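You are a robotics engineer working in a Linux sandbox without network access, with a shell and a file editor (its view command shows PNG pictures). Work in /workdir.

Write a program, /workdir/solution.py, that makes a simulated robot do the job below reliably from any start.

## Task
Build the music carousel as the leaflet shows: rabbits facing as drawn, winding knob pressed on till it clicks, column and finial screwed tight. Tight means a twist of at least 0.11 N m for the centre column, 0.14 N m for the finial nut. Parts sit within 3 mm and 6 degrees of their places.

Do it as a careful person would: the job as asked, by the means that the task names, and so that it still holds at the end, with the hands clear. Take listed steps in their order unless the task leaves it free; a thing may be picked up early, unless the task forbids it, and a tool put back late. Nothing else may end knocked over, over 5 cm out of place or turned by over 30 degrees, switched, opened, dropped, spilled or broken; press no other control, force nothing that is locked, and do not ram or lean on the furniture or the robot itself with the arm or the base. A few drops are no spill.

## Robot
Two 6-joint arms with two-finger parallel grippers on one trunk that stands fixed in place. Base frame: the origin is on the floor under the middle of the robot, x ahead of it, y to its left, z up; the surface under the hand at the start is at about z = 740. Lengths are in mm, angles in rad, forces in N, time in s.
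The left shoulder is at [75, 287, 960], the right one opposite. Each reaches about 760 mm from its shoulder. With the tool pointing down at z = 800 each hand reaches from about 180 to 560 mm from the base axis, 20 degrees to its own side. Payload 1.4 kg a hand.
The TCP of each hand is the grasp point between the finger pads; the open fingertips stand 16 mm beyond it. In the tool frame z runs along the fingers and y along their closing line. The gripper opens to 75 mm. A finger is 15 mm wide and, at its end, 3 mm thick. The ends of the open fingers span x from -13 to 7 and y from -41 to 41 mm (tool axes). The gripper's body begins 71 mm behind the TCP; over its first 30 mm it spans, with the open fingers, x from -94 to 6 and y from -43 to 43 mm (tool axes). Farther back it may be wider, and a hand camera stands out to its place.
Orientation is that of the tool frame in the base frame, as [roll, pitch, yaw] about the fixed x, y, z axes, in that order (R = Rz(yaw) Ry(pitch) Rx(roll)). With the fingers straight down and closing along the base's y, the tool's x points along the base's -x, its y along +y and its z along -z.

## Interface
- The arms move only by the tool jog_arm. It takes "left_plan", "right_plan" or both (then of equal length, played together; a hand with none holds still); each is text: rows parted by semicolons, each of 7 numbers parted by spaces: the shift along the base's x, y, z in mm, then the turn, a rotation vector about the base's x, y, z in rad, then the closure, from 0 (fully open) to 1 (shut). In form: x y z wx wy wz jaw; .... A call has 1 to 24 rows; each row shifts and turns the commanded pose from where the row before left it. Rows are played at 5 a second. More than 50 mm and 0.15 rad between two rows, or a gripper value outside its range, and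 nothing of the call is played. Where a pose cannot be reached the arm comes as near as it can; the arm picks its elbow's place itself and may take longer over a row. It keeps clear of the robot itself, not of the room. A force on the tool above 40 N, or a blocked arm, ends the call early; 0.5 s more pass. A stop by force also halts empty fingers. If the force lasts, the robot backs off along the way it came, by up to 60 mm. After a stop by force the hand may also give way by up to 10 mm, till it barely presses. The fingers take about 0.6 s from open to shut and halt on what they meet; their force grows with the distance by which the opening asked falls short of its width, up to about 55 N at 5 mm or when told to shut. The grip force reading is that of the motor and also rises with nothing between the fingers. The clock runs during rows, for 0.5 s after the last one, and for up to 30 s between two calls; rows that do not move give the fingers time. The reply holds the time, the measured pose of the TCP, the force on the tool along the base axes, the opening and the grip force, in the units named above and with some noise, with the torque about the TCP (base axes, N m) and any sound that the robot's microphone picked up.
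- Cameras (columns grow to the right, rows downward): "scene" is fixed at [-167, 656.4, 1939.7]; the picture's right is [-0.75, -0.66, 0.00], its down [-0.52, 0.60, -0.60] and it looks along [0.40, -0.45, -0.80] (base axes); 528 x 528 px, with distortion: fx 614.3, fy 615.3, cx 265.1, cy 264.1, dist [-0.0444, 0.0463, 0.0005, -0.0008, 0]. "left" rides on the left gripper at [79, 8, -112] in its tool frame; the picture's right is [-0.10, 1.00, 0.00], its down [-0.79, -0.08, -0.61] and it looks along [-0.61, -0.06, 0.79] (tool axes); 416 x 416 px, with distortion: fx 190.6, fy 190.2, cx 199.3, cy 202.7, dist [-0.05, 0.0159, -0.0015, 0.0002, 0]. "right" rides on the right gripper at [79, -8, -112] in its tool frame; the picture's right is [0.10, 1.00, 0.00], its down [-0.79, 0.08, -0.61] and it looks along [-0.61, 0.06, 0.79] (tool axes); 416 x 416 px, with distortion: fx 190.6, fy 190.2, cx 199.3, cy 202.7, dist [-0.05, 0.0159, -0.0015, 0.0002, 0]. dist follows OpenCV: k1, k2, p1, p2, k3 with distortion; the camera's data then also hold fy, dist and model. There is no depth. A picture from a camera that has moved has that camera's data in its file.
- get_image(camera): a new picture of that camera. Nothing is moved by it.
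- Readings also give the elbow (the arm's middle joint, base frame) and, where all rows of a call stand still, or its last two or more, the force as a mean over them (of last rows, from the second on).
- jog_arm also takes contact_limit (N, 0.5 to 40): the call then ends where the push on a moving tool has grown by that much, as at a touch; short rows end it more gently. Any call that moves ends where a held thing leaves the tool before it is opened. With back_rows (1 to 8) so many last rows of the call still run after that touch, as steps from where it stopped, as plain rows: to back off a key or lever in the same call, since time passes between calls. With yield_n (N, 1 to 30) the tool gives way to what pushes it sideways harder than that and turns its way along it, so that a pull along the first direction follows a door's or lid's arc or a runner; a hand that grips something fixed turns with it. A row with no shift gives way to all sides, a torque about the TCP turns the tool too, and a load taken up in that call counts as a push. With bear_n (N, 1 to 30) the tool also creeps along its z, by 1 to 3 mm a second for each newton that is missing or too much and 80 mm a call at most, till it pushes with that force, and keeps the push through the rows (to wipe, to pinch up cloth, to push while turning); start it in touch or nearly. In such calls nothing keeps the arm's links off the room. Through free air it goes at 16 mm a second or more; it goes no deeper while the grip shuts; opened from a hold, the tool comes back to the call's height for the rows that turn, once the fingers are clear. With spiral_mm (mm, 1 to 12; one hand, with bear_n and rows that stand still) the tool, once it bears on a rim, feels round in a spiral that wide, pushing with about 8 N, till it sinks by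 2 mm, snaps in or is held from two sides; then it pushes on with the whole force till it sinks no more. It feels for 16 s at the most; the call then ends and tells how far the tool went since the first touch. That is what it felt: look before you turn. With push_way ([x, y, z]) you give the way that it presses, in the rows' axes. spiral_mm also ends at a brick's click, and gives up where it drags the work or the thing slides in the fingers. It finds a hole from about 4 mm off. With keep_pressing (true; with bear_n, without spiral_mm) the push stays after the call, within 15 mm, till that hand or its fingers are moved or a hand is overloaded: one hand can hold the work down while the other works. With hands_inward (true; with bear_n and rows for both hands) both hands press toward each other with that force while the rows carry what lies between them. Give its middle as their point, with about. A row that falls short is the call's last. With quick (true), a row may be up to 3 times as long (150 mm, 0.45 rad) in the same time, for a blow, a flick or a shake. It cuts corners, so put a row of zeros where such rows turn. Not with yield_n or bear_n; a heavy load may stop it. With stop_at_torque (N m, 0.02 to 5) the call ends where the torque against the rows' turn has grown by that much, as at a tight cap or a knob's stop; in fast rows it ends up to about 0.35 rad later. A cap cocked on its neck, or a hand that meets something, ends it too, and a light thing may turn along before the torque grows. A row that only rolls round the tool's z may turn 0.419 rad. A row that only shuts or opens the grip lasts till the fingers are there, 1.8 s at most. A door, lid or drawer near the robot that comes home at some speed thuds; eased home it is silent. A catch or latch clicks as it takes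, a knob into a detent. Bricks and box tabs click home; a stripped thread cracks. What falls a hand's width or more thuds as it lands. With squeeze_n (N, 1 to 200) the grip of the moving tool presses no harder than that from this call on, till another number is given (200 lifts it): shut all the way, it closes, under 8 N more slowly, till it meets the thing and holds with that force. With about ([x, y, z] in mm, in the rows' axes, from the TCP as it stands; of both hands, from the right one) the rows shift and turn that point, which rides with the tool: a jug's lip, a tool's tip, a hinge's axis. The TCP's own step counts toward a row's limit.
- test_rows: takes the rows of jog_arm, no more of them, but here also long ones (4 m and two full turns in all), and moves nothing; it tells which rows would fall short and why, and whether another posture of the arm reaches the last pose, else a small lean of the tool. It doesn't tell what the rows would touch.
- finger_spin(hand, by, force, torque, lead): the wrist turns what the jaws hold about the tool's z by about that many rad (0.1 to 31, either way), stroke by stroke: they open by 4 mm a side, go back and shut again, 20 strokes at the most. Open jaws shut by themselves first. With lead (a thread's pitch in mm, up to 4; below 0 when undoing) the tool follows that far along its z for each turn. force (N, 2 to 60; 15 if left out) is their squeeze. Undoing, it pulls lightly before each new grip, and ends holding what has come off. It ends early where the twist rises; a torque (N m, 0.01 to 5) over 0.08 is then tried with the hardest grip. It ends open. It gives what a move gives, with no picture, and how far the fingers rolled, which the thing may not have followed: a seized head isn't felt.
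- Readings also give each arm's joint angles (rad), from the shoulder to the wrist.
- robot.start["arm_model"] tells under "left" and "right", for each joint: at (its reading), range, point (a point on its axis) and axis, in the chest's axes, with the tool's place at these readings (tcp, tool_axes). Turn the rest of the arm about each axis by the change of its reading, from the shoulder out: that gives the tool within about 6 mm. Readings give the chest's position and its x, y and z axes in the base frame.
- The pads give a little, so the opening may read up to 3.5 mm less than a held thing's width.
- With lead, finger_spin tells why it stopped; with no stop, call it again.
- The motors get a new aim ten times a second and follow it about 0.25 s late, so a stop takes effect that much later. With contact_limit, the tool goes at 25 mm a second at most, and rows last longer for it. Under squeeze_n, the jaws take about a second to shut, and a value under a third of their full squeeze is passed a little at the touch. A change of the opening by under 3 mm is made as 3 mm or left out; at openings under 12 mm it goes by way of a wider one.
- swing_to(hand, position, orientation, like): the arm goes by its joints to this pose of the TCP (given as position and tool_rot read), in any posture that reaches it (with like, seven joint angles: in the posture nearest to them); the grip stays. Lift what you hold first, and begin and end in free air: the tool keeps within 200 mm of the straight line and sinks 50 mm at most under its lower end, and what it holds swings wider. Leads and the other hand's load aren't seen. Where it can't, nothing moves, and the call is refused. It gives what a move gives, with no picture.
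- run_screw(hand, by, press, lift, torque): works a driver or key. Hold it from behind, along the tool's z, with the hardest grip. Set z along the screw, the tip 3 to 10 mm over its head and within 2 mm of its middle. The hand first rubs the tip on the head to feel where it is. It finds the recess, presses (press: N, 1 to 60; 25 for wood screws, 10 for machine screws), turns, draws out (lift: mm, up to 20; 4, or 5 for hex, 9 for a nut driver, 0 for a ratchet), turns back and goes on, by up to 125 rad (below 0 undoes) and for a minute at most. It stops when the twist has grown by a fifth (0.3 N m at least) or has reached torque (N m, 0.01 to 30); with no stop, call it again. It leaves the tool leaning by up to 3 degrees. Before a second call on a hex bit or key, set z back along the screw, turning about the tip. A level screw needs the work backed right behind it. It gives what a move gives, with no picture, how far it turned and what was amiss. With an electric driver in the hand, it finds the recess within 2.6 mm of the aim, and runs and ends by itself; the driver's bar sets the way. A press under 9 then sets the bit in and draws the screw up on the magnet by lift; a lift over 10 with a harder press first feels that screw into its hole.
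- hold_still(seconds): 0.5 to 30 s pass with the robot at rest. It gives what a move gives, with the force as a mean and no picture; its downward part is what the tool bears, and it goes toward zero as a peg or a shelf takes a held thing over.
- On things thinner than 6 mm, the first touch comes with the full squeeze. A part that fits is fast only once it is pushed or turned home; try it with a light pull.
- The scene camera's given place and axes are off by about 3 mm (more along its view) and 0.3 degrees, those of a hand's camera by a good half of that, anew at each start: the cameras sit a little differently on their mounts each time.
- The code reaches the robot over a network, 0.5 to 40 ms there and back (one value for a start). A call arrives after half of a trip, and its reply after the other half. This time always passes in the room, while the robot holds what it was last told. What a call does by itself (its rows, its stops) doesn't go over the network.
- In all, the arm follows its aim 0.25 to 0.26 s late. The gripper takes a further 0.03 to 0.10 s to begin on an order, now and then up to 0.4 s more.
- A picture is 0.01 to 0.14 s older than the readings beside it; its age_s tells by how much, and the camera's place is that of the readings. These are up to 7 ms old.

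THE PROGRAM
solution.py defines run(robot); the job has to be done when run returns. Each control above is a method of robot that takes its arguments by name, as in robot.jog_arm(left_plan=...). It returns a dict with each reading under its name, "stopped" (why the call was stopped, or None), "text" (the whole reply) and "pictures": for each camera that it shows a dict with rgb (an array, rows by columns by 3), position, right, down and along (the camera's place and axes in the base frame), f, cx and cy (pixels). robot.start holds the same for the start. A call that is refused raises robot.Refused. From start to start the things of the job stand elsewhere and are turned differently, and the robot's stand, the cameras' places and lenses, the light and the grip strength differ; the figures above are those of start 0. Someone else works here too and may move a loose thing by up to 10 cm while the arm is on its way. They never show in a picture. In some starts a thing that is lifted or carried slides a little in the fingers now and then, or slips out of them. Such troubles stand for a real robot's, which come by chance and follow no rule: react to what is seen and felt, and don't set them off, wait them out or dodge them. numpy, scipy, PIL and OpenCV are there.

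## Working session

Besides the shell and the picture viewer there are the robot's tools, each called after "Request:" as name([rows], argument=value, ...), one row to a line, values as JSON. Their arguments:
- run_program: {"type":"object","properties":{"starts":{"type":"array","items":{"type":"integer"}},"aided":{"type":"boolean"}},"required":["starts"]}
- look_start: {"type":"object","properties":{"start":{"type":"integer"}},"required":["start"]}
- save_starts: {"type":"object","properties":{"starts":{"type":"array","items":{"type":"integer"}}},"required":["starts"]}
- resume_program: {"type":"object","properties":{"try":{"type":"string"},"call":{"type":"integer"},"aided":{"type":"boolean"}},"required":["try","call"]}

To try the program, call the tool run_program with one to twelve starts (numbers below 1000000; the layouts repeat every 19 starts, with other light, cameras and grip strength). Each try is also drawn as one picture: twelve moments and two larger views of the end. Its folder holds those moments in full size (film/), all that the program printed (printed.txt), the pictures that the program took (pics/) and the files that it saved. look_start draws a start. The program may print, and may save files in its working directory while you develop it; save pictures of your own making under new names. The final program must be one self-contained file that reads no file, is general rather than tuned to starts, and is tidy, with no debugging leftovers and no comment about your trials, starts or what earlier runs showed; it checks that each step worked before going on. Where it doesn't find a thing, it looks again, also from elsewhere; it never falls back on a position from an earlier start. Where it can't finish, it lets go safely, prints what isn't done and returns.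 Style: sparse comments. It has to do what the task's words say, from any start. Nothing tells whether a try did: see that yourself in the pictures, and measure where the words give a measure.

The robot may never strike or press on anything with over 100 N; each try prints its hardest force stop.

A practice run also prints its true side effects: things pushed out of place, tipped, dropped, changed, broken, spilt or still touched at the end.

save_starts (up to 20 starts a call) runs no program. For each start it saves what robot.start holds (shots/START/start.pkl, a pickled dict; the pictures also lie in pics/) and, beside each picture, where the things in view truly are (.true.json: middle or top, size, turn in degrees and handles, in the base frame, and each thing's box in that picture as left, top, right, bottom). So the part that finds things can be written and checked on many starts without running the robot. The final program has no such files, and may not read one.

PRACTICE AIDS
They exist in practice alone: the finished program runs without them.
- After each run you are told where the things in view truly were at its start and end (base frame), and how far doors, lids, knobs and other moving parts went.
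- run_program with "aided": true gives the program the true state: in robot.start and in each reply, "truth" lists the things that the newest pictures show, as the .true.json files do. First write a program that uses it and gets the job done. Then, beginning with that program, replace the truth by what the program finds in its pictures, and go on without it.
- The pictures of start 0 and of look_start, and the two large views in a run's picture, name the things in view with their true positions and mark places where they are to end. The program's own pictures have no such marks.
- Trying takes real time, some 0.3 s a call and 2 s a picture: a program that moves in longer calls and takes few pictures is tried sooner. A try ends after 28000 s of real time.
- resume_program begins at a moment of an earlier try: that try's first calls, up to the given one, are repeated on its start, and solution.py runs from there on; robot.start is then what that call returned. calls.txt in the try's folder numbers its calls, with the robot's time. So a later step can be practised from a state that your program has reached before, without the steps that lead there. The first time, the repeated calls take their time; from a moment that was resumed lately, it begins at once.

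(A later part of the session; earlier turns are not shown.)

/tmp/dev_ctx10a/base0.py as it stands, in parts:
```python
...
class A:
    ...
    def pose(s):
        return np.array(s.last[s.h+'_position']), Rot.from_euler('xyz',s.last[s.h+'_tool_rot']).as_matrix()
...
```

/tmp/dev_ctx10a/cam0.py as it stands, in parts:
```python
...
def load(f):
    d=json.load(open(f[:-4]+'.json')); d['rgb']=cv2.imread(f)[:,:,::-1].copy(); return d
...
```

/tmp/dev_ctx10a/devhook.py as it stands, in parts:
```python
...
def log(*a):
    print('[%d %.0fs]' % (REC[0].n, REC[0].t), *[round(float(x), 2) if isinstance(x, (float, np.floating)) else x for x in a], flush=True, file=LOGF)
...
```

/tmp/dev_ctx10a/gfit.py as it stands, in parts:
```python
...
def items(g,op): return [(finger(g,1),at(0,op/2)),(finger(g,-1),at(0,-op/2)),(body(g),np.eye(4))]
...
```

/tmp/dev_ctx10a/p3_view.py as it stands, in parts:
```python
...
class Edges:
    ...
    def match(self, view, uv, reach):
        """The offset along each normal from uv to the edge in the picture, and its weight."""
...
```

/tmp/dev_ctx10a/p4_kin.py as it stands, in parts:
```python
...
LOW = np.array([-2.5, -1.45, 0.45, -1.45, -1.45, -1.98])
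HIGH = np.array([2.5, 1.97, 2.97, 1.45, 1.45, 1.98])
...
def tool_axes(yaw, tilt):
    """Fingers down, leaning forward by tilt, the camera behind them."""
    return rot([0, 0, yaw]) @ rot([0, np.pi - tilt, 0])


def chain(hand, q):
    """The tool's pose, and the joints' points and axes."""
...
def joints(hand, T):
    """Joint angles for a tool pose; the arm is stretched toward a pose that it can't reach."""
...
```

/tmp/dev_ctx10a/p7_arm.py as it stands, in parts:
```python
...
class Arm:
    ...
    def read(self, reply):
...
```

```bash
cd /workdir && sed -n 401,760p dev/p8_job.py; cat dev/p9_run.py; cat dev/devhook.py; cat dev/build.py
```

```text
        A pole isn't jiggled, as it would swing in the fingers."""
        part, pole = arm.held, arm.held.kind == "pole"
        nose = (*HOLDS[part.kind][1], 0)
        level, arm.clicked = entry, False

        def goal(height, x=0.0, y=0.0, turn=0.0):
            heading = at(yaw=heading_of(arm.pose()))
            shift = at(*apply(heading, [x, y, height]))
            return shift @ seat.pose() @ at(*nose) @ at(yaw=turn * DEG) @ inv(at(*nose)) @ inv(part.local)

        def miss():
            return apply(part.pose(), nose) - apply(seat.pose(), nose)
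        for tries, aim in enumerate(AIMS):
            point, deep = apply(part.local, nose), max(level - 10, -1.5)
            self.align(arm, lambda: goal(level + 4, *aim), point, 0.9)
            arm.line(goal(deep, *aim), 1.7, point)
            log("entered", miss(), "level", level)
            caught = miss()[2] > max(level - 4, down / 2)
            if caught and not pole:
                arm.touching, deep = True, max(miss()[2] - 6, -4)
                arm.follow([(arm.solve(goal(deep, 3 * np.cos(a), 3 * np.sin(a)), point), np.zeros(6))
                            for a in np.arange(12) * np.pi / 4] + [(arm.solve(goal(deep), point), np.zeros(6))])
                arm.touching = False
                log("jiggled", miss())
            if deep > -1.5 and miss()[2] < level - 3.5:
                arm.line(goal(-1.5), 4, point, push=1)
            self.world.loosen(part, SWING if caught and pole else CREEP, PADS)
            self.unsettle(seat.parent)
            self.look(arm)
            log("down", miss(), part.seen, seat.parent and (gap(seat.parent.local, at())[3:] / DEG, round(float(seat.parent.seen), 2)))
            if miss()[2] < down + min(0.4 * tries, 1.2) and norm(miss()[:2]) < 4:
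                return
            level = min(miss()[2] + 2, entry) if down < miss()[2] and norm(miss()[:2]) < 4 else entry
            self.world.loosen(part, SWING if pole else SLIDE / 4, PADS)
            self.unsettle(seat.parent)
            arm.line(above(arm.pose(), level + 4 - miss()[2]), 4, point)
        raise Trouble(f"the {part.kind} doesn't go in")

    def press_home(self, arm):
        T, point = arm.pose(), arm.held.local[:3, 3]
        arm.grip(0, 60)
        arm.touching = True
        for force in (9, 15, 21, 26, 30, 33):
            if not arm.clicked:
                arm.line(T, 2, point, push=force, rest=2)
                log("press", force, gap(arm.pose(), T)[:3], arm.force())
        arm.relax()

    def straighten(self, arm, table):
        """Turns the turntable back square with the case, by the pole that is held in it."""
        turn = yaw_of(table.local)
        if abs(turn) > 2.5 * DEG:
            pivot, arm.touching = at(*table.pose()[:3, 3]), True
            arm.line(pivot @ at(yaw=-turn) @ inv(pivot) @ arm.pose(), 1.5)
            self.world.put(table, table.parent, at(*table.local[:3, 3], turn / 3), spread(0.3, 0.3, 1, 2.5))
            self.look(arm)
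            log("straightened", turn / DEG, yaw_of(table.local) / DEG)

    def leave(self, arm, seat, down):
        """Lets go, and checks that the part has stayed in its seat."""
        part, local = arm.held, upright(seat.local)
        self.release(arm, seat.parent, local, spread(0.5, down / 2, 1.5, 2.5))
        arm.line(above(arm.pose(), 45), 9)
        self.unsettle(seat.parent)
        view = self.look(arm)
        if part.seen < 0.5:
            log("aside", part.seen, part.shown, Comparison(view, arm, part).presence(part.pose()))
            self.travel(arm, self.beside(arm, part))
            view = self.look(arm)
        if part.seen < 0.5:
            self.world.recheck(view, arm.camera, arm.gripper, part, spread(2.5, 4, 6, 8), 1.5, 0.5)
        off = gap(part.local, local)
        log("placed", part.kind, off * [1, 1, 1, 57, 57, 57], part.seen, part.shown, Comparison(view, arm, part).presence(part.pose()))
        if part.seen < 0.4 and part.seen + Comparison(view, arm, part).presence(part.pose()) < 0.4:
            raise Trouble(f"the {part.kind} has left its seat")
        ray = unit(part.pose()[:3, 3] - arm.camera.pose()[:3, 3]) @ seat.parent.pose()[:3, :3]
        if off[2] > down + 0.5 or norm(np.cross(off[:3], ray)) > 3.5 or lean(part.local) > 7 * DEG:
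            raise Trouble(f"the {part.kind} isn't down in its seat")
        if part.kind == "turntable" and abs(off[5]) > 4 * DEG:
            raise Trouble("the turntable is turned")
        self.world.put(part, seat.parent, local, spread(0.5, 0.4, 1.5 if part.kind == "pole" else 0.5, 2.5))
        self.world.observe(view, arm.camera, [part], arm.gripper)

    def mount(self, part, parent, local):
        entry, down = ENTRIES[part.kind]
        seats = turned(parent, local, 30 if part.kind in FREE_TURNING else 360)
        if lies(part.pose()) and part.kind not in ("knob", "finial"):
            self.stand_up(part)
        way = self.plan(part, seats, entry + 20)
        self.carry(part, way, entry)
        self.insert(way.arm, way.seat, entry, down)
        if part.kind == "knob":
            self.press_home(way.arm)
        if part.kind == "pole":
            self.straighten(way.arm, parent)
        self.leave(way.arm, way.seat, down)
        if part.kind == "knob" and not way.arm.clicked:
            raise Trouble("the knob hasn't clicked")

    def screw_on(self, part, parent, local):
        now = inv(parent.pose()) @ part.pose()
        off = now[:3, 3] - local[:3, 3]
        if norm(off[:2]) < 2.5 and -9 < off[2] < 2.5 and lean(now) < 7 * DEG:
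            self.world.put(part, parent, above(local, off[2]), spread(0.5, 1, 0.5))
        else:
            self.mount(part, parent, local)
        self.tighten(part)

    def tighten(self, part):
        """Turns a part clockwise, stroke by stroke, till the fingers slip on it at more than the twist asked for."""
        width, floor = HOLDS[part.kind][0], {"column": 50, "finial": 3.5}[part.kind]
        arm = self.nearest(part.pose()[:3, 3])
        self.ready(arm, part.pose()[:3, 3])
        heading = np.arctan2(*(part.pose()[:3, 3] - base_of(arm))[1::-1])
        squeeze, idle = 30, None

        def grasp(turn, height=0.0):
            return pose(tool_axes(heading - turn, 0), apply(part.pose(), [0, 0, floor + TIP + height]))

        def stroke(a, b, push=0.0):
            load = np.array([0, 0, -push, 0, 0, 0])
            turns = np.linspace(a, b, int(abs(b - a) / 0.143) + 2)[1:]
            return [(reach(arm.hand, grasp(turn), PADS), load) for turn in turns]
        arm.jaw = 1 - (width + 14) / 75
        self.travel(arm, grasp(-1.65, 45))
        for count in range(20):
            self.align(arm, lambda: grasp(-1.65), PADS, 1.3, 2)
            arm.grip(0, squeeze)
            log("stroke", count, arm.opening, part.local[:3, 3], part.seen)
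            if abs(arm.opening - width + 1) > 3:
                raise Trouble(f"the {part.kind} isn't between the fingers")
            arm.touching, turn = True, -1.65
            while turn < 1.3:
                free = arm.follow(stroke(turn, 1.6, 1), 1, stop_at_torque=0.17)
                turn = wrap(heading - heading_of(arm.pose()))
                log("turned", turn, free, arm.reply[arm.hand + "_moment"], (arm.pose() - grasp(turn))[:3, 3])
                if idle is None:
                    idle = np.clip(arm.twist(), 0.03, 0.08)
                    log("idle", idle)
                if free and arm.reply[arm.hand + "_moment"][2] < idle + 0.08:
                    break
                for _ in range(4):
                    arm.follow(stroke(turn, turn + 0.05) + stroke(turn + 0.05, turn + 0.1))
                    turn, twist = turn + 0.1, arm.twist()
                    log("twist", twist, squeeze, arm.reply[arm.hand + "_grasp_force"])
                    if twist > idle + 0.02 + 1.15 * TIGHT[part.kind]:
                        arm.relax()
                        arm.grip(width + 14)
                        arm.line(above(arm.pose(), 45), 9)
                        self.world.loosen(self.case, spread(2, yaw=3))
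                        self.look(arm)
                        log("tight", part.local[:3, 3], part.seen)
                        return
                    if twist < idle + 0.05:
                        break
                    squeeze += 9
                    arm.grip(0, squeeze)
            arm.relax()
            arm.grip(width + 14)
            self.world.loosen(part, spread(0.1, 0.7, 0.3))
            arm.follow(stroke(turn, -1.65))
        raise Trouble(f"the {part.kind} doesn't come tight")

    # -------- putting things right

    def free_spots(self, part):
        """The free pieces of the trays, the handiest first."""
        disc = np.array([(u * np.cos(a), u * np.sin(a), 12) for a in np.arange(16) * np.pi / 8
                         for u in np.linspace(5, part.shape.ball[1] + 8, 5)])
        spots = [(tray, at(x, y, 5)) for tray in self.bodies[1:] for x in range(-100, 101, 25)
                 for y in range(-90, 91, 30)]

        def effort(tray, spot):
            places = (tray.pose() @ spot)[:3, 3], part.pose()[:3, 3]
            return min(sum(norm((place - base_of(arm))[:2]) for place in places) for arm in self.arms)
        found = []
        for tray, spot in sorted(spots, key=lambda s: effort(*s)):
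            if (all(other is not tray or norm(U - spot) > 60 for other, U in found) and len(found) < 5
                    and self.world.clearance(apply(tray.pose() @ spot, disc), [part]) > 5):
                found.append((tray, spot))
        return found

    def stands(self, part):
        """Where a part can be stood upright: in an empty cup, or on a free piece of a tray. For a rabbit the
        gripper may have to reach below it, which it can at the deck's edge."""
        spots = [(tray, at(x, y, 5)) for tray in self.bodies[1:] for kind, x, y in LAYOUT[tray.kind] if kind == part.kind
                 and self.world.clearance(apply(tray.pose(), [[x, y, 25]]), [part]) > 3]
        if part.kind not in ("tree", "pole"):
            spots = self.free_spots(part)
        if part.kind == "rabbit":
            spots += [(self.parts["deck"][0], at(x, y, 14)) for x, y in DECK_EDGE]
        return [seat for base, spot in spots for seat in turned(base, spot, 30)]

    def stand_up(self, part):
        stands = self.stands(part)
        if part.kind == "pole":
            ends = [part.pose(), part.pose() @ pose(rot([np.pi, 0, 0]), 2 * part.shape.ball[0])]
            T = min(ends, key=lambda T: self.choose(part, T, stands, 30).cost)
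            self.world.rest(part, T, spread(1, 1, 1, 2))
        self.put_by(part, self.plan(part, stands, 30))

    def plan(self, part, seats, rise):
        """The way to carry a part to one of the seats. Where that helps, the part is first put down turned."""
        direct = self.choose(part, part.pose(), seats, rise)
        best, T = Way(direct.cost - 4), pose(flat(part.pose()[:3, :3]), np.zeros(3))
        T[:3, 3] = -np.r_[apply(T, part.shape.ball[0])[:2], apply(T, part.shape.outline)[:, 2].min()]
        for tray, spot in self.free_spots(part) if direct.cost > 14 else ():
            for stand in turned(tray, spot, 30):
                stand.local = stand.local @ T
                first = self.choose(part, part.pose(), [stand], 30)
                if first.cost < best.cost:
                    total = first.cost + self.choose(part, stand.pose(), seats, rise).cost
                    best = first._replace(cost=total) if total < best.cost else best
            if best.cost < 18:
                break
        if best.arm:
            self.put_by(part, best)
            direct = self.choose(part, part.pose(), seats, rise)
        if not direct.arm:
            raise Trouble(f"there is no way to carry the {part.kind}")
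        return direct

    def put_by(self, part, way):
        self.carry(part, way, 12)
        self.put_down(way.arm, way.seat)
        way.arm.line(above(way.arm.pose(), 45), 9)
        if not self.sighted(part, [part.pose()]):
            raise Trouble(f"the {part.kind} hasn't stayed where it was put")

    def put_down(self, arm, seat):
        try:
            self.insert(arm, seat, 13, 3)
        finally:
            if arm.held:
                self.release(arm, seat.parent, seat.local, spread(2, 0.5, 1, 4))

    def back_off(self, arm):
        """Lifts a hand away. What it still holds goes back to where it came from."""
        arm.touching = False
        if arm.held is self.case:
            self.set_down_case(arm)
        elif arm.held:
            arm.line(above(arm.pose(), 15), 5)
            origin = self.origins[arm.held]
            self.travel(arm, above(origin.pose() @ inv(arm.held.local), 32))
            self.look(arm)
            self.put_down(arm, origin)
        elif arm.jaw == 1:
            arm.grip(arm.opening + 10)
        if self.world.clearance(apply(arm.pose(), gripper_points(arm.opening))) < 30:
            arm.line(above(arm.pose(), 50), 9)

    def sighted(self, part, guesses):
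        """Views the place of the first guess from three sides, and tells whether the part was found there."""
        was, middle, comparisons = part.pose(), part.shape.ball[0], []
        spot = apply(guesses[0], middle)
        arm = self.nearest(spot)
        self.world.put(part, None, guesses[0], np.zeros(6))
        self.ready(arm, spot)
        self.open_wide(arm)
        for turn in (0.85, 0, -0.85):
            self.travel(arm, self.viewpoint(arm, spot, turn, 0, spot[2] + 60))
            comparisons.append(Comparison(self.look(arm, part), arm, part))
        guesses = guesses + [T for c in comparisons for T in c.guesses(guesses[:1])]
        T = identify(self.world, part, comparisons, [T for T in guesses if norm(apply(T, middle) - spot) < 45])
        log("sighted", part.kind, T is not None and (apply(T, middle), lean(T) / DEG))
        if T is None:
            self.world.put(part, None, was, np.zeros(6))
        else:
            self.world.rest(part, T, spread(1, 1, 1, 2))
        return T is not None

    def seek(self, part):
        """Looks for a part: where it was last and where it came from, then farther and farther off."""
        places = [part.pose(), self.origins.get(part, part).pose()]
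        ys = [body.pose()[1, 3] for body in self.bodies]
        left, right = max(ys) + 190, min(ys) - 190
        near = [T[:3, 3] for T in places]
        far = [np.array([x, y, TABLE]) for x in (290, 430, 560) for y in np.arange(right + 60, left - 30, 150)]
        far.sort(key=lambda spot: sum(norm(spot - place) for place in near))
        self.world.put(part, None, at(), np.zeros(6))
        middle, refuted = part.shape.ball[0], []
        for turn, spot in [(turn, spot) for turn in (0, 0.7) for spot in near] + [(0, spot) for spot in far]:
            arm = self.nearest(spot)
            for _ in range(3 if abs(spot[1]) < self.ends[arm.hand] - 100 else 0):
                self.ready(arm, spot)
                self.open_wide(arm)
                self.travel(arm, self.viewpoint(arm, spot, turn, 0, 900))
                view = self.look(arm)
                guesses = [T for T in Comparison(view, arm, part).guesses(places)
                           if right < T[1, 3] < left and all(norm(apply(T, middle) - p) > 25 for p in refuted)]
                log("guesses", [(apply(T, middle).round(), round(lean(T) / DEG)) for T in guesses[:3]])
                if not guesses:
                    break
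                if self.sighted(part, guesses):
                    return
                refuted.append(apply(guesses[0], middle))
        self.world.put(part, None, places[0], np.zeros(6))
        raise Trouble(f"the {part.kind} can't be found")

    def recover(self, part):
        """Frees the hands, and finds the case, the trays and the part anew."""
        for arm in self.arms:
            self.back_off(arm)
        view = self.overview()
        for body in self.bodies:
            self.world.observe(view, self.scene, self.world.family(body))
            shown, seen = self.world.matched(body)
            log("check", body.kind, shown, seen)
            if seen < 0.4 * shown + 10:
                self.find(body, view, [])
        if part is not self.case:
            self.seek(part)

    def attempt(self, step, part, *place):
        for tries in range(5):
            try:
                if tries:
                    self.recover(part)
                return step(part, *place)
            except Trouble as trouble:
                log("TROUBLE", trouble)
                if tries == 4:
                    raise

    def withdraw(self):
        """Puts back what a hand holds, or else lets go of it where it is, and takes the hands away."""
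        for arm in self.arms:
            for move in (self.back_off, self.let_go, self.park):
                try:
                    move(arm)
                except (Trouble, self.robot.Refused) as trouble:
                    print(f"While the hands were being freed, {trouble}.")

    def let_go(self, arm):
        if arm.held:
            room = self.world.clearance(apply(arm.held.pose(), arm.held.shape.outline), [arm.held])
            arm.line(above(arm.pose(), -max(room - 3, 0)), 4)
            self.release(arm, None, arm.held.pose(), np.zeros(6))
            arm.line(above(arm.pose(), 50), 9)

    def steps(self):
        P = self.parts
        case, deck, table, canopy = self.case, P["deck"][0], P["turntable"][0], P["canopy"][0]
        yield self.draw_case, case
        yield self.mount, P["movement"][0], case, at(*SHAFT, 8)
        yield self.mount, P["large gear"][0], case, at(*SPINDLE, 26)
        yield self.mount, P["small gear"][0], case, at(*PIN, 26)
        yield self.mount, deck, case, at(0, 0, 38)
        for tree, place in zip(P["tree"], TREES):
            yield self.mount, tree, deck, at(*place, 11)
        yield self.mount, P["knob"][0], deck, at(*SHAFT, 14)
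        yield self.mount, table, deck, at(*SPINDLE, 22)
        yield self.screw_on, P["column"][0], deck, at(*SPINDLE, 44)
        for rabbit, saddle in zip(P["rabbit"], SADDLES):
            yield self.mount, rabbit, table, saddle @ pose(rot([4 * DEG, 0, 0]), [0, 0, 6])
        for pole, socket in zip(P["pole"], SOCKETS):
            yield self.mount, pole, table, socket @ at(z=6)
        yield self.mount, canopy, deck, at(*SPINDLE, 92)
        yield self.screw_on, P["finial"][0], canopy, at(z=41.5)


def run(robot):
    job = Job(robot)
    steps = list(job.steps())
    try:
        job.survey()
        while steps:
            job.attempt(*steps[0])
            steps.pop(0)
        job.overview()
        print("The carousel is built.")
    except (Trouble, robot.Refused) as trouble:
        print(f"Stopped, as {trouble}. Not done: {', '.join(part.kind for _, part, *_ in steps)}.")
        job.withdraw()


# ================= dev only
import pickle, time, sys, os, traceback
np.set_printoptions(precision=2, suppress=True, linewidth=220)
CFG = @CFG@
class Rec:
    def __init__(s, r):
        s.r, s.start, s.n, s.f, s.t0, s.t = r, r.start, CFG.get('call', 0), open('calls.pkl', 'wb'), time.time(), 0
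        s.Refused = r.Refused
        pickle.dump((0, 'start', {}, r.start, None), s.f)
    def __getattr__(s, name):
        if name.startswith('__'): raise AttributeError(name)
        def call(**kw):
            if name == 'jog_arm' and CFG.get('drop') and JOB:
                for a in JOB[0].arms:
                    key, p = a.hand + '_plan', a.held
                    if key in kw and p and p.kind != 'case' and DROP.get(id(p), 0) is not None and (CFG['drop'] == 'all' or p.kind.split()[-1] in CFG['drop']):
                        rows = kw[key].split(';'); k = DROP.setdefault(id(p), int(RNG.integers(4, 13)))
                        DROP[id(p)] -= len(rows)
                        if k < len(rows):
                            DROP[id(p)] = None; log('DROPPING', p.kind, 'row', k, 'of', len(rows), p.pose()[:3, 3])
                            rows[k:] = [r.rsplit(' ', 1)[0] + ' %.3f' % (1 - (a.width + 12) / 75) for r in rows[k:]]
                            rest, rows = rows[k + 4:], rows[:k + 4]
                            call(**dict(kw, **{key: ';'.join(rows)}))
                            if len(rows) - k < 4: call(**{key: ';'.join(['0 0 0 0 0 0 %.3f' % (1 - (a.width + 12) / 75)] * 3)})
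                            rep = call(**{key: ';'.join(['0 0 %d 0 0 0 %.3f' % (8, 1 - (a.width + 12) / 75)] * 5 + ['0 0 0 0 0 0 1'] * 5)})
                            return dict(rep, stopped='the held thing left the tool')
            s.n += 1
            rep = getattr(s.r, name)(**kw)
            s.t = rep.get('time_s', s.t)
            slim = dict(rep)
            if slim.get('pictures'):
                slim['pictures'] = {k: dict(p, rgb=cv2.imencode('.png', np.asarray(p['rgb'], np.uint8))[1]) for k, p in rep['pictures'].items()}
            cmd = {a.hand: (a.command, a.lead) for a in JOB[0].arms} if JOB else None
            pickle.dump((s.n, name, kw, slim, cmd), s.f); s.f.flush()
            odd = [l for l in rep['text'].split('\n') if l and not l.startswith(('left_', 'right_', 'chest', 'time_s')) and 'joints allow' not in l and 'head pan' not in l]
            if name != 'get_image' and (rep.get('stopped') or odd): log('>>', name, rep.get('stopped'), odd)
            return rep
        return call
DROP, RNG = {}, np.random.default_rng()
JOB, REC, LOGF = [], [], open('log.txt', 'w')
def log(*a):
    print('[%d %.0fs]' % (REC[0].n, REC[0].t), *[round(float(x), 2) if isinstance(x, (float, np.floating)) else x for x in a], flush=True, file=LOGF)
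def state():
    j = JOB[0]
    return dict(things=[(t.kind, t.pose(), t.seen, t.shown) for t in j.world.things],
                arms={a.hand: dict(q=a.q, errors=a.errors, play=a.play, cam=a.camera.pose(), tool=a.pose(), mount=a.camera.local, opening=a.opening, held=j.world.things.index(a.held) if a.held else None) for a in j.arms})
_observe = World.observe
OBS = []
def _obs(self, view, camera, wanted, screens=()):
    before = camera.pose(); t0 = time.time()
    r = _observe(self, view, camera, wanted, screens)
    if JOB:
        if not OBS: OBS.append(open('obs.pkl', 'wb'))
        pickle.dump((REC[0].n, getattr(camera.parent, 'hand', 'scene'), before, camera.pose(), state(), time.time() - t0), OBS[0]); OBS[0].flush()
    return r
World.observe = _obs
_recheck = World.recheck
def _rech(self, view, camera, *a):
    r = _recheck(self, view, camera, *a)
    pickle.dump((REC[0].n, getattr(camera.parent, 'hand', 'scene'), camera.pose(), camera.pose(), state(), 0), OBS[0]); OBS[0].flush()
    return r
World.recheck = _rech
class Pk(pickle.Pickler):
    def persistent_id(s, o):
        if isinstance(o, Rec): return 'rec'
        if isinstance(o, type) and o.__name__ in ('Job', 'Arm', 'World', 'Thing', 'Shape', 'View', 'Imprint'): return o.__name__
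        for k, v in SHAPES.items():
            if o is v: return 'shape:' + k
class Un(pickle.Unpickler):
    def persistent_load(s, p): return REC[0] if p == 'rec' else SHAPES[p[6:]] if p.startswith('shape:') else globals()[p]
def checkpoint(k):
    with open('ck%02d_%d.pkl' % (k, REC[0].n), 'wb') as f: Pk(f).dump(JOB[0])
def run(robot):
    REC.append(Rec(robot))
    try:
        if 'ck' in CFG:
            job = Un(open(CFG['ck'], 'rb')).load(); JOB.append(job)
            for a in job.arms: a.width = getattr(a, 'width', 0)
            job.origins = getattr(job, 'origins', {})
        else:
            job = Job(REC[0]); JOB.append(job); job.survey()
        if CFG.get('pre'): exec(CFG['pre'], dict(globals(), job=job))
        for k, (step, *args) in enumerate(job.steps()):
            if k < CFG.get('first', 0): continue
            if k > CFG.get('last', 99): break
            checkpoint(k); log('==== step', k, step.__name__, getattr(args[0], 'kind', '') if args else '', 'real %.0f' % (time.time() - REC[0].t0))
            try: job.attempt(step, *args)
            except Trouble as t:
                if not (CFG.get('drop') and args[0].kind in ('tree', 'knob', 'rabbit', 'pole')): raise
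                log('GIVEN UP', t); print('given up', t); checkpoint(50 + k)
                for a in job.arms: job.back_off(a)
        checkpoint(k + (k <= CFG.get('last', 99)))
        if k == 19: job.overview()
        if CFG.get('extra'): exec(CFG['extra'], dict(globals(), job=job)); checkpoint(99)
    except Exception:
        print(traceback.format_exc().splitlines()[-1][:90]); log(traceback.format_exc())
        if JOB:
            checkpoint(98)
            for c in ('scene', 'left', 'right'): REC[0].get_image(camera=c)
    log('end real %.0f' % (time.time() - REC[0].t0))
# build.py [last=K] [from=RUN:STEP] [extra=file] | final
import sys,glob,re
a=dict(x.split('=',1) if '=' in x else (x,1) for x in sys.argv[1:]); cfg={}
src=''.join(open(f).read() for f in sorted(glob.glob('/workdir/dev/p[0-9]_*.py')))
if 'last' in a: cfg['last']=int(a['last'])
if 'extra' in a: cfg['extra']=open(a['extra']).read()
if 'pre' in a: cfg['pre']=open(a['pre']).read()
if 'from' in a:
    r,k=a['from'].split(':'); f=glob.glob('/workdir/runs/%s*/ck%02d_*.pkl'%(r,int(k)))[0]
    cfg.update(ck=f,first=int(k),call=int(f[:-4].split('_')[-1])); print('resume',f.split('/')[-2],'call',cfg['call'])
if 'drop' in a: cfg['drop']=a['drop']
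if 'call' in a: cfg['call']=int(a['call'])
if 'first' in a: cfg['first']=int(a['first'])
if 'final' in a:
    import ast
    drop=set()
    for n in ast.walk(ast.parse(src)):
        if isinstance(n,ast.Expr) and isinstance(n.value,ast.Call) and getattr(n.value.func,'id','')=='log': drop|=set(range(n.lineno,n.end_lineno+1))
    src=''.join(l for i,l in enumerate(src.splitlines(True),1) if i not in drop)
else: src+=open('/workdir/dev/devhook.py').read().replace('@CFG@',repr(cfg))
compile(src,'s','exec'); open('/workdir/solution.py','w').write(src)
```

```bash
cd /workdir && cp -r dev /tmp/dev_ctx11a && cat dev/ed.py dev/idt.py dev/rb.py dev/ck.py; grep -n "would meet" -B12 -A3 runs/031_start126/log.txt | cut -c1-200 | head -50
```

```text
class Ed:
    def __init__(s,f): s.f='/workdir/dev/'+f; s.s=open(s.f).read()
    def sub(s,a,b,n=1):
        if s.s.count(a)==0 or n and s.s.count(a)!=n: print('SKIPPED',s.s.count(a),repr(a[:90])); return s
        s.s=s.s.replace(a,b); return s
    def between(s,a,b,new):
        i=s.s.find(a); j=s.s.find(b,i+1)
        if i<0 or j<0: print('SKIPPED',repr(a[:60]),repr(b[:60])); return s
        s.s=s.s[:i]+new+s.s[j:]; return s
    def save(s): open(s.f,'w').write(s.s)
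# idt.py RUN[:n,n] ... : sighted() replayed on the recorded views, against the truth.  V=1 verbose, K=kind filter
__name__='x'
exec(open('/workdir/dev/show.py').read())
import re,types
from multiprocessing import Pool
V=os.environ.get('V'); OUT=[]
def log(*a): OUT.append(' '.join(str(round(float(x),1)) if isinstance(x,(float,np.floating)) else str(x) for x in a))
def episodes(d):
    calls={c[0]:c for c in stream(d+'/calls.pkl') if c[1]=='get_image'}; obs={}
    for o in stream(d+'/obs.pkl'):
        if o[0] in calls and o[1] in calls[o[0]][3]['pictures']: obs.setdefault(o[0],o)
    pics=sorted(obs); E=[]
    for l in open(d+'/log.txt'):
        m=re.match(r'\[(\d+) \d+s\] sighted (\w+( gear)?) (.*)',l)
        if m:
            i=pics.index(int(m[1])); ns=pics[i-3:i+1]
            E.append((d[-11:],m[2],re.sub(r'np.float64|array|\.\d+|[()]','',m[4]),[(calls[n],obs[n]) for n in ns]))
    return E
def compare(call,o,k):
    _,hand,_,cam,st,_=o; w=World()
    for kd,T,_,_ in st['things']: w.enrol(Thing(kd,None,T),np.zeros(6))
    g=gripper(hand,st['arms'][hand]); arm=types.SimpleNamespace(world=w,camera=Thing('camera',None,cam),gripper=[Thing('finger',None,T,s) for s,T in g])
    return Comparison(View(picture(call[3]['pictures'][hand])),arm,w.things[k]),w
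def which(kind,rec):
    a,b=rec[0][1][4]['things'],rec[1][1][4]['things']; tool=rec[2][1][4]['arms'][rec[2][1][1]]['tool']@at(-50)
    return min([i for i,t in enumerate(b) if t[0]==kind],key=lambda i:norm(apply(b[i][1],SHAPES[kind].ball[0])[:2]-tool[:2,3]))
def case(a):
    name,kind,old,rec=a; OUT.clear(); t0=time.time(); k=which(kind,rec)
    cs=[compare(*r,k) for r in rec[1:]]; w=cs[-1][1]; cs=[c for c,_ in cs]; part=w.things[k]
    first=part.pose(); mid=part.shape.ball[0]; spot=apply(first,mid); G=[first]
    G+=[T for c in cs for T in c.guesses([first]) if norm(apply(T,mid)-spot)<45]
    T=identify(w,part,cs,G); tr=[t for c,_ in rec for t in c[3].get('truth') or [] if kind in t['name']]
    tr=min(tr,key=lambda t:norm(np.array(t['centre'])-spot),default=None)
    ref=[(np.array(t['centre']),apply(U,SHAPES[kd].ball[0])) for t in rec[-1][0][3].get('truth') or [] for kd,U,s,_ in rec[-1][1][4]['things'] if kd!=kind and kd in t['name'] and s>0.4 and kd in('pole','tree','rabbit','small gear','finial','knob','canopy','column','deck')]
    ref=[b-a for a,b in ref if norm(b-a)<9]; bias=np.median(ref,0)*[1,1,0] if ref else 0
    return '%s %s %d old %s | new %s | true %s %.0fs'%(name,kind,rec[-1][0][0],' '.join(old.split()),T is not None and 'err %s lean %.0f yaw %.0f xz %.1f'%((apply(T,mid)-bias-(tr['centre'] if tr else 0)).round(1),lean(T)/DEG,yaw_of(T)/DEG,T[2,0]),tr and (np.int64(tr['centre']).tolist(),tr['tilt'],tr['yaw']),time.time()-t0)+('\n'+'\n'.join(OUT) if V else '')
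if not os.environ.get('LIB'):
    J=[]
    for r in sys.argv[1:]:
        r,_,ns=r.partition(':')
        J+=[e for e in episodes(rundir(r)) if (not ns or str(e[3][-1][0][0]) in ns.split(',')) and e[1] in os.environ.get('K',e[1])]
    import __main__; __main__.case=case; case.__module__='__main__'
    with Pool(2) as p:
        for r in p.imap(case,J): print(r,flush=True)
# rb.py RUN:K:kind:i ... : the plan for a part as it lay at a checkpoint
exec(open('/workdir/dev/ck.py').read())
def trial(job,part):
    step,_,parent,local=[s for s in job.steps() if s[1] is part][0]; out=[]
    def tilt(U): return '%d'%(np.sign(-U[2,0])*(180-lean(U)/DEG))
    def put_by(part,way):
        out.append('(%.1f %s w%.0f %s>%s %s %s %s)'%(way.cost,way.arm.hand[0],way.width,tilt(part.pose()@way.hold),tilt(way.seat.pose()@way.hold),'L' if lies(way.seat.pose()) else 'U',way.seat.parent.kind,way.seat.local[:2,3].round().astype(int).tolist())); job.world.rest(part,way.seat.pose(),np.zeros(6))
    class Done(Exception): pass
    def carry(part,way,entry): put_by(part,way); raise Done
    job.put_by=put_by; job.carry=carry; t=time.time()
    try: step(part,parent,local)
    except Done: pass
    except Trouble as e: out.append(str(e))
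    return ' '.join(out)+' %.0fs'%(time.time()-t)
if not os.environ.get('LIB'):
  for a in sys.argv[1:]:
    r,k,kind,i=a.split(':'); job=load(r,int(k)); part=job.parts[kind][int(i)]; T=part.pose()
    print(a,T[:3,3].round(),T[2,:3].round(2),trial(job,part))
    if os.environ.get('V'):
      for hold,width,cost in holds_for(kind,T):
        U=T@hold; P=gripper_points(opening_for(T,width))
        room=[round(job.world.clearance(apply(above(U,h),P),[part]),1) for h in (0,3,15)]
        st=[round(strain(a,U,25),1) for a in job.arms]
        if min(st)<99: print('  ',width,(inv(T)@U@at(z=10))[:3,3].round(),'tilt',round(np.arcsin(U[2,0])/-DEG),'head',round(heading_of(U)/DEG),[float(x) for x in room],[float(x) for x in st])
__name__='x'
exec(open('/workdir/dev/show.py').read())
def log(*a): pass
class Un(pickle.Unpickler):
    def persistent_load(s, p): return None if p == 'rec' else SHAPES[p[6:]] if p.startswith('shape:') else globals()[p]
def load(r,k): return Un(open(glob.glob(rundir(r)+'/ck%02d_*'%k)[0],'rb')).load()
136-[176 235s]   settle [0.2  0.66 0.61]
137-[177 236s]   settle [-0.08  0.21 -0.33]
138-[178 236s] align [-1.43  0.05 -0.55]
139-[179 237s]   settle [-0.71 -0.52 -0.57]
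140-[180 238s]   settle [-0.38 -0.63 -0.57]
141-[181 239s]   settle [-0.27 -0.44 -0.48]
142-[182 239s] align [-0.88 -0.79 -0.45]
143-[183 242s] entered [-0.81  0.04  1.16] level 8
144-[184 242s] down [-0.14 -0.33  1.18] 0.66 (array([-0.22,  0.03, -0.38]), 0.87)
145-[188 247s] placed tree [ 0.09  0.07  0.4  -0.86 -0.2  -0.  ] 0.85 31.78 0.87
146-[188 247s] ==== step 7 mount knob real 425
147-[188 247s] way knob 2.56 right [-7.   1.1  1.2  0.9  1.1  0.1 -1.7] [-7.2  0.1  0.8  1.4  1.1 -0.   0.2]
148:[190 256s] >> jog_arm None ['right hand out of reach, approached as far as the arm can: row 9 (row 9: the arm would meet the other arm; short by 7.0 mm and 0.035 rad)']
149-[190 256s] TROUBLE the right arm was stopped: out of reach
150-[193 267s] check case 182.88 177.73
151-[193 267s] check base tray 357.74 337.43
```

```bash
cd /workdir && cat > /tmp/rise.py <<'E'
import pickle,glob,re,numpy as np,collections
R=collections.defaultdict(list)
for d in sorted(glob.glob('runs/031_start*'))+sorted(glob.glob('runs/030_start*')):
    try: L=open(d+'/log.txt').read().splitlines()
    except: continue
    calls={}
    f=open(d+'/calls.pkl','rb')
    while 1:
        try: c=pickle.load(f)
        except Exception: break
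        if c[1]=='jog_arm': calls[c[0]]=(c[2],{k:v for k,v in c[3].items() if k!='pictures'})
    kind=None
    for l in L:
        m=re.match(r'\[(\d+) \d+s\] way (\D+?) [\d.]+ (left|right)',l)
        if m: kind,hand=m.group(2),m.group(3)
        m=re.match(r'\[(\d+) \d+s\] grip',l)
        if m and kind:
            n=int(m.group(1))
            if n-1 in calls and n+1 in calls:
                a,b=calls[n-1][1],calls[n+1][1]
                R[kind].append((round(b[hand+'_position'][2]-a[hand+'_position'][2],1),d[5:],n))
for k,v in R.items():
    v.sort(); print(k,len(v),v[:3],np.median([x[0] for x in v]))
E
python /tmp/rise.py
```

```text
movement 18 [(18.0, '030_start60', 32), (18.7, '030_start63', 58), (18.9, '030_start57', 60)] 19.75
large gear 16 [(18.2, '031_start126', 52), (19.2, '031_start127', 47), (19.2, '031_start129', 52)] 20.3
small gear 16 [(19.0, '031_start121', 73), (19.0, '031_start127', 77), (19.2, '031_start123', 100)] 20.25
deck 18 [(8.6, '031_start125', 253), (8.8, '031_start130', 92), (9.9, '031_start122', 302)] 13.85
tree 41 [(16.7, '031_start126', 138), (17.2, '031_start120', 164), (17.3, '030_start57', 290)] 20.4
knob 16 [(18.5, '031_start130', 188), (18.7, '030_start57', 402), (19.4, '031_start119', 185)] 20.3
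turntable 16 [(14.1, '031_start126', 257), (14.4, '031_start130', 222), (14.6, '031_start121', 221)] 16.65
column 16 [(15.0, '031_start130', 245), (16.2, '031_start126', 278), (16.4, '031_start127', 279)] 19.85
rabbit 73 [(5.1, '031_start119', 516), (16.6, '031_start127', 421), (17.3, '031_start119', 623)] 20.1
pole 71 [(13.2, '031_start119', 755), (13.7, '030_start57', 1507), (16.2, '031_start127', 581)] 20.0
canopy 16 [(10.6, '031_start130', 590), (11.8, '031_start126', 652), (14.1, '030_start63', 1397)] 16.5
finial 15 [(7.8, '031_start126', 680), (14.4, '031_start130', 619), (14.5, '031_start122', 994)] 18.4
```

```bash
cd /workdir && cat > /tmp/pk.py <<'E'
exec(open('/workdir/dev/ck.py').read())
for r in ('031_start126','031_start127','031_start130'):
    job=load(r,7); print(job.ends, job.parts['knob'][0].pose()[:3,3].round(), [a.pose()[:3,3].round() for a in job.arms])
for rr,z,t in ((175,985,0),(175,1150,0.7),(175,1100,0.5),(150,1100,0.3),(175,1200,0.9)):
    T=pose(tool_axes(0,t),[60+rr,300,z]); q=joints('left',T); print(rr,z,t,q.round(2),(np.minimum(q-LOW,HIGH-q)).round(2), chain('left',q)[1].round()[[2,3,4]].tolist())
E
python /tmp/pk.py; grep -h "would meet" runs/03[01]*/log.txt | cut -c1-200; grep -l "would meet" runs/03[01]*/log.txt
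```

```text
{'left': np.float64(370.0), 'right': np.float64(946.0)} [338. 146. 745.] [array([234., 300., 984.]), array([ 502., -286.,  859.])]
{'left': np.float64(406.0), 'right': np.float64(926.0)} [357. 139. 745.] [array([239., 308., 985.]), array([ 502., -288.,  866.])]
{'left': np.float64(386.0), 'right': np.float64(914.0)} [348. 119. 745.] [array([236., 300., 985.]), array([ 523., -273.,  866.])]
175 985 0 [ 0.   -0.2   1.99  1.36 -0.    0.  ] [2.5  1.25 0.98 0.09 1.45 1.98] [[27.0, 300.0, 1219.0], [279.0, 300.0, 1225.0], [279.0, 300.0, 1151.0]]
175 1150 0.7 [ 0.   -0.57  1.59  1.43 -0.    0.  ] [2.5  0.88 1.14 0.02 1.45 1.98] [[-63.0, 300.0, 1182.0], [114.0, 300.0, 1362.0], [162.0, 300.0, 1306.0]]
175 1100 0.5 [ 0.   -0.51  1.73  1.43 -0.    0.  ] [2.5  0.94 1.24 0.02 1.45 1.98] [[-50.0, 300.0, 1190.0], [158.0, 300.0, 1332.0], [194.0, 300.0, 1267.0]]
150 1100 0.3 [ 0.   -0.42  1.64  1.63 -0.    0.  ] [ 2.5   1.03  1.19 -0.18  1.45  1.98] [[-28.0, 300.0, 1201.0], [181.0, 300.0, 1343.0], [203.0, 300.0, 1272.0]]
175 1200 0.9 [ 0.   -0.61  1.46  1.39 -0.    0.  ] [2.5  0.84 1.01 0.06 1.45 1.98] [[-70.0, 300.0, 1177.0], [74.0, 300.0, 1384.0], [132.0, 300.0, 1338.0]]
[190 256s] >> jog_arm None ['right hand out of reach, approached as far as the arm can: row 9 (row 9: the arm would meet the other arm; short by 7.0 mm and 0.035 rad)']
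[178 252s] >> jog_arm None ['right hand out of reach, approached as far as the arm can: row 12 (row 12: the arm would meet the other arm; short by 13.0 mm and 0.017 rad)']
[162 231s] >> jog_arm None ['right hand out of reach, approached as far as the arm can: row 10 (row 10: the arm would meet the other arm; short by 14.0 mm and 0.017 rad)']
runs/031_start126/log.txt
runs/031_start127/log.txt
runs/031_start130/log.txt
```

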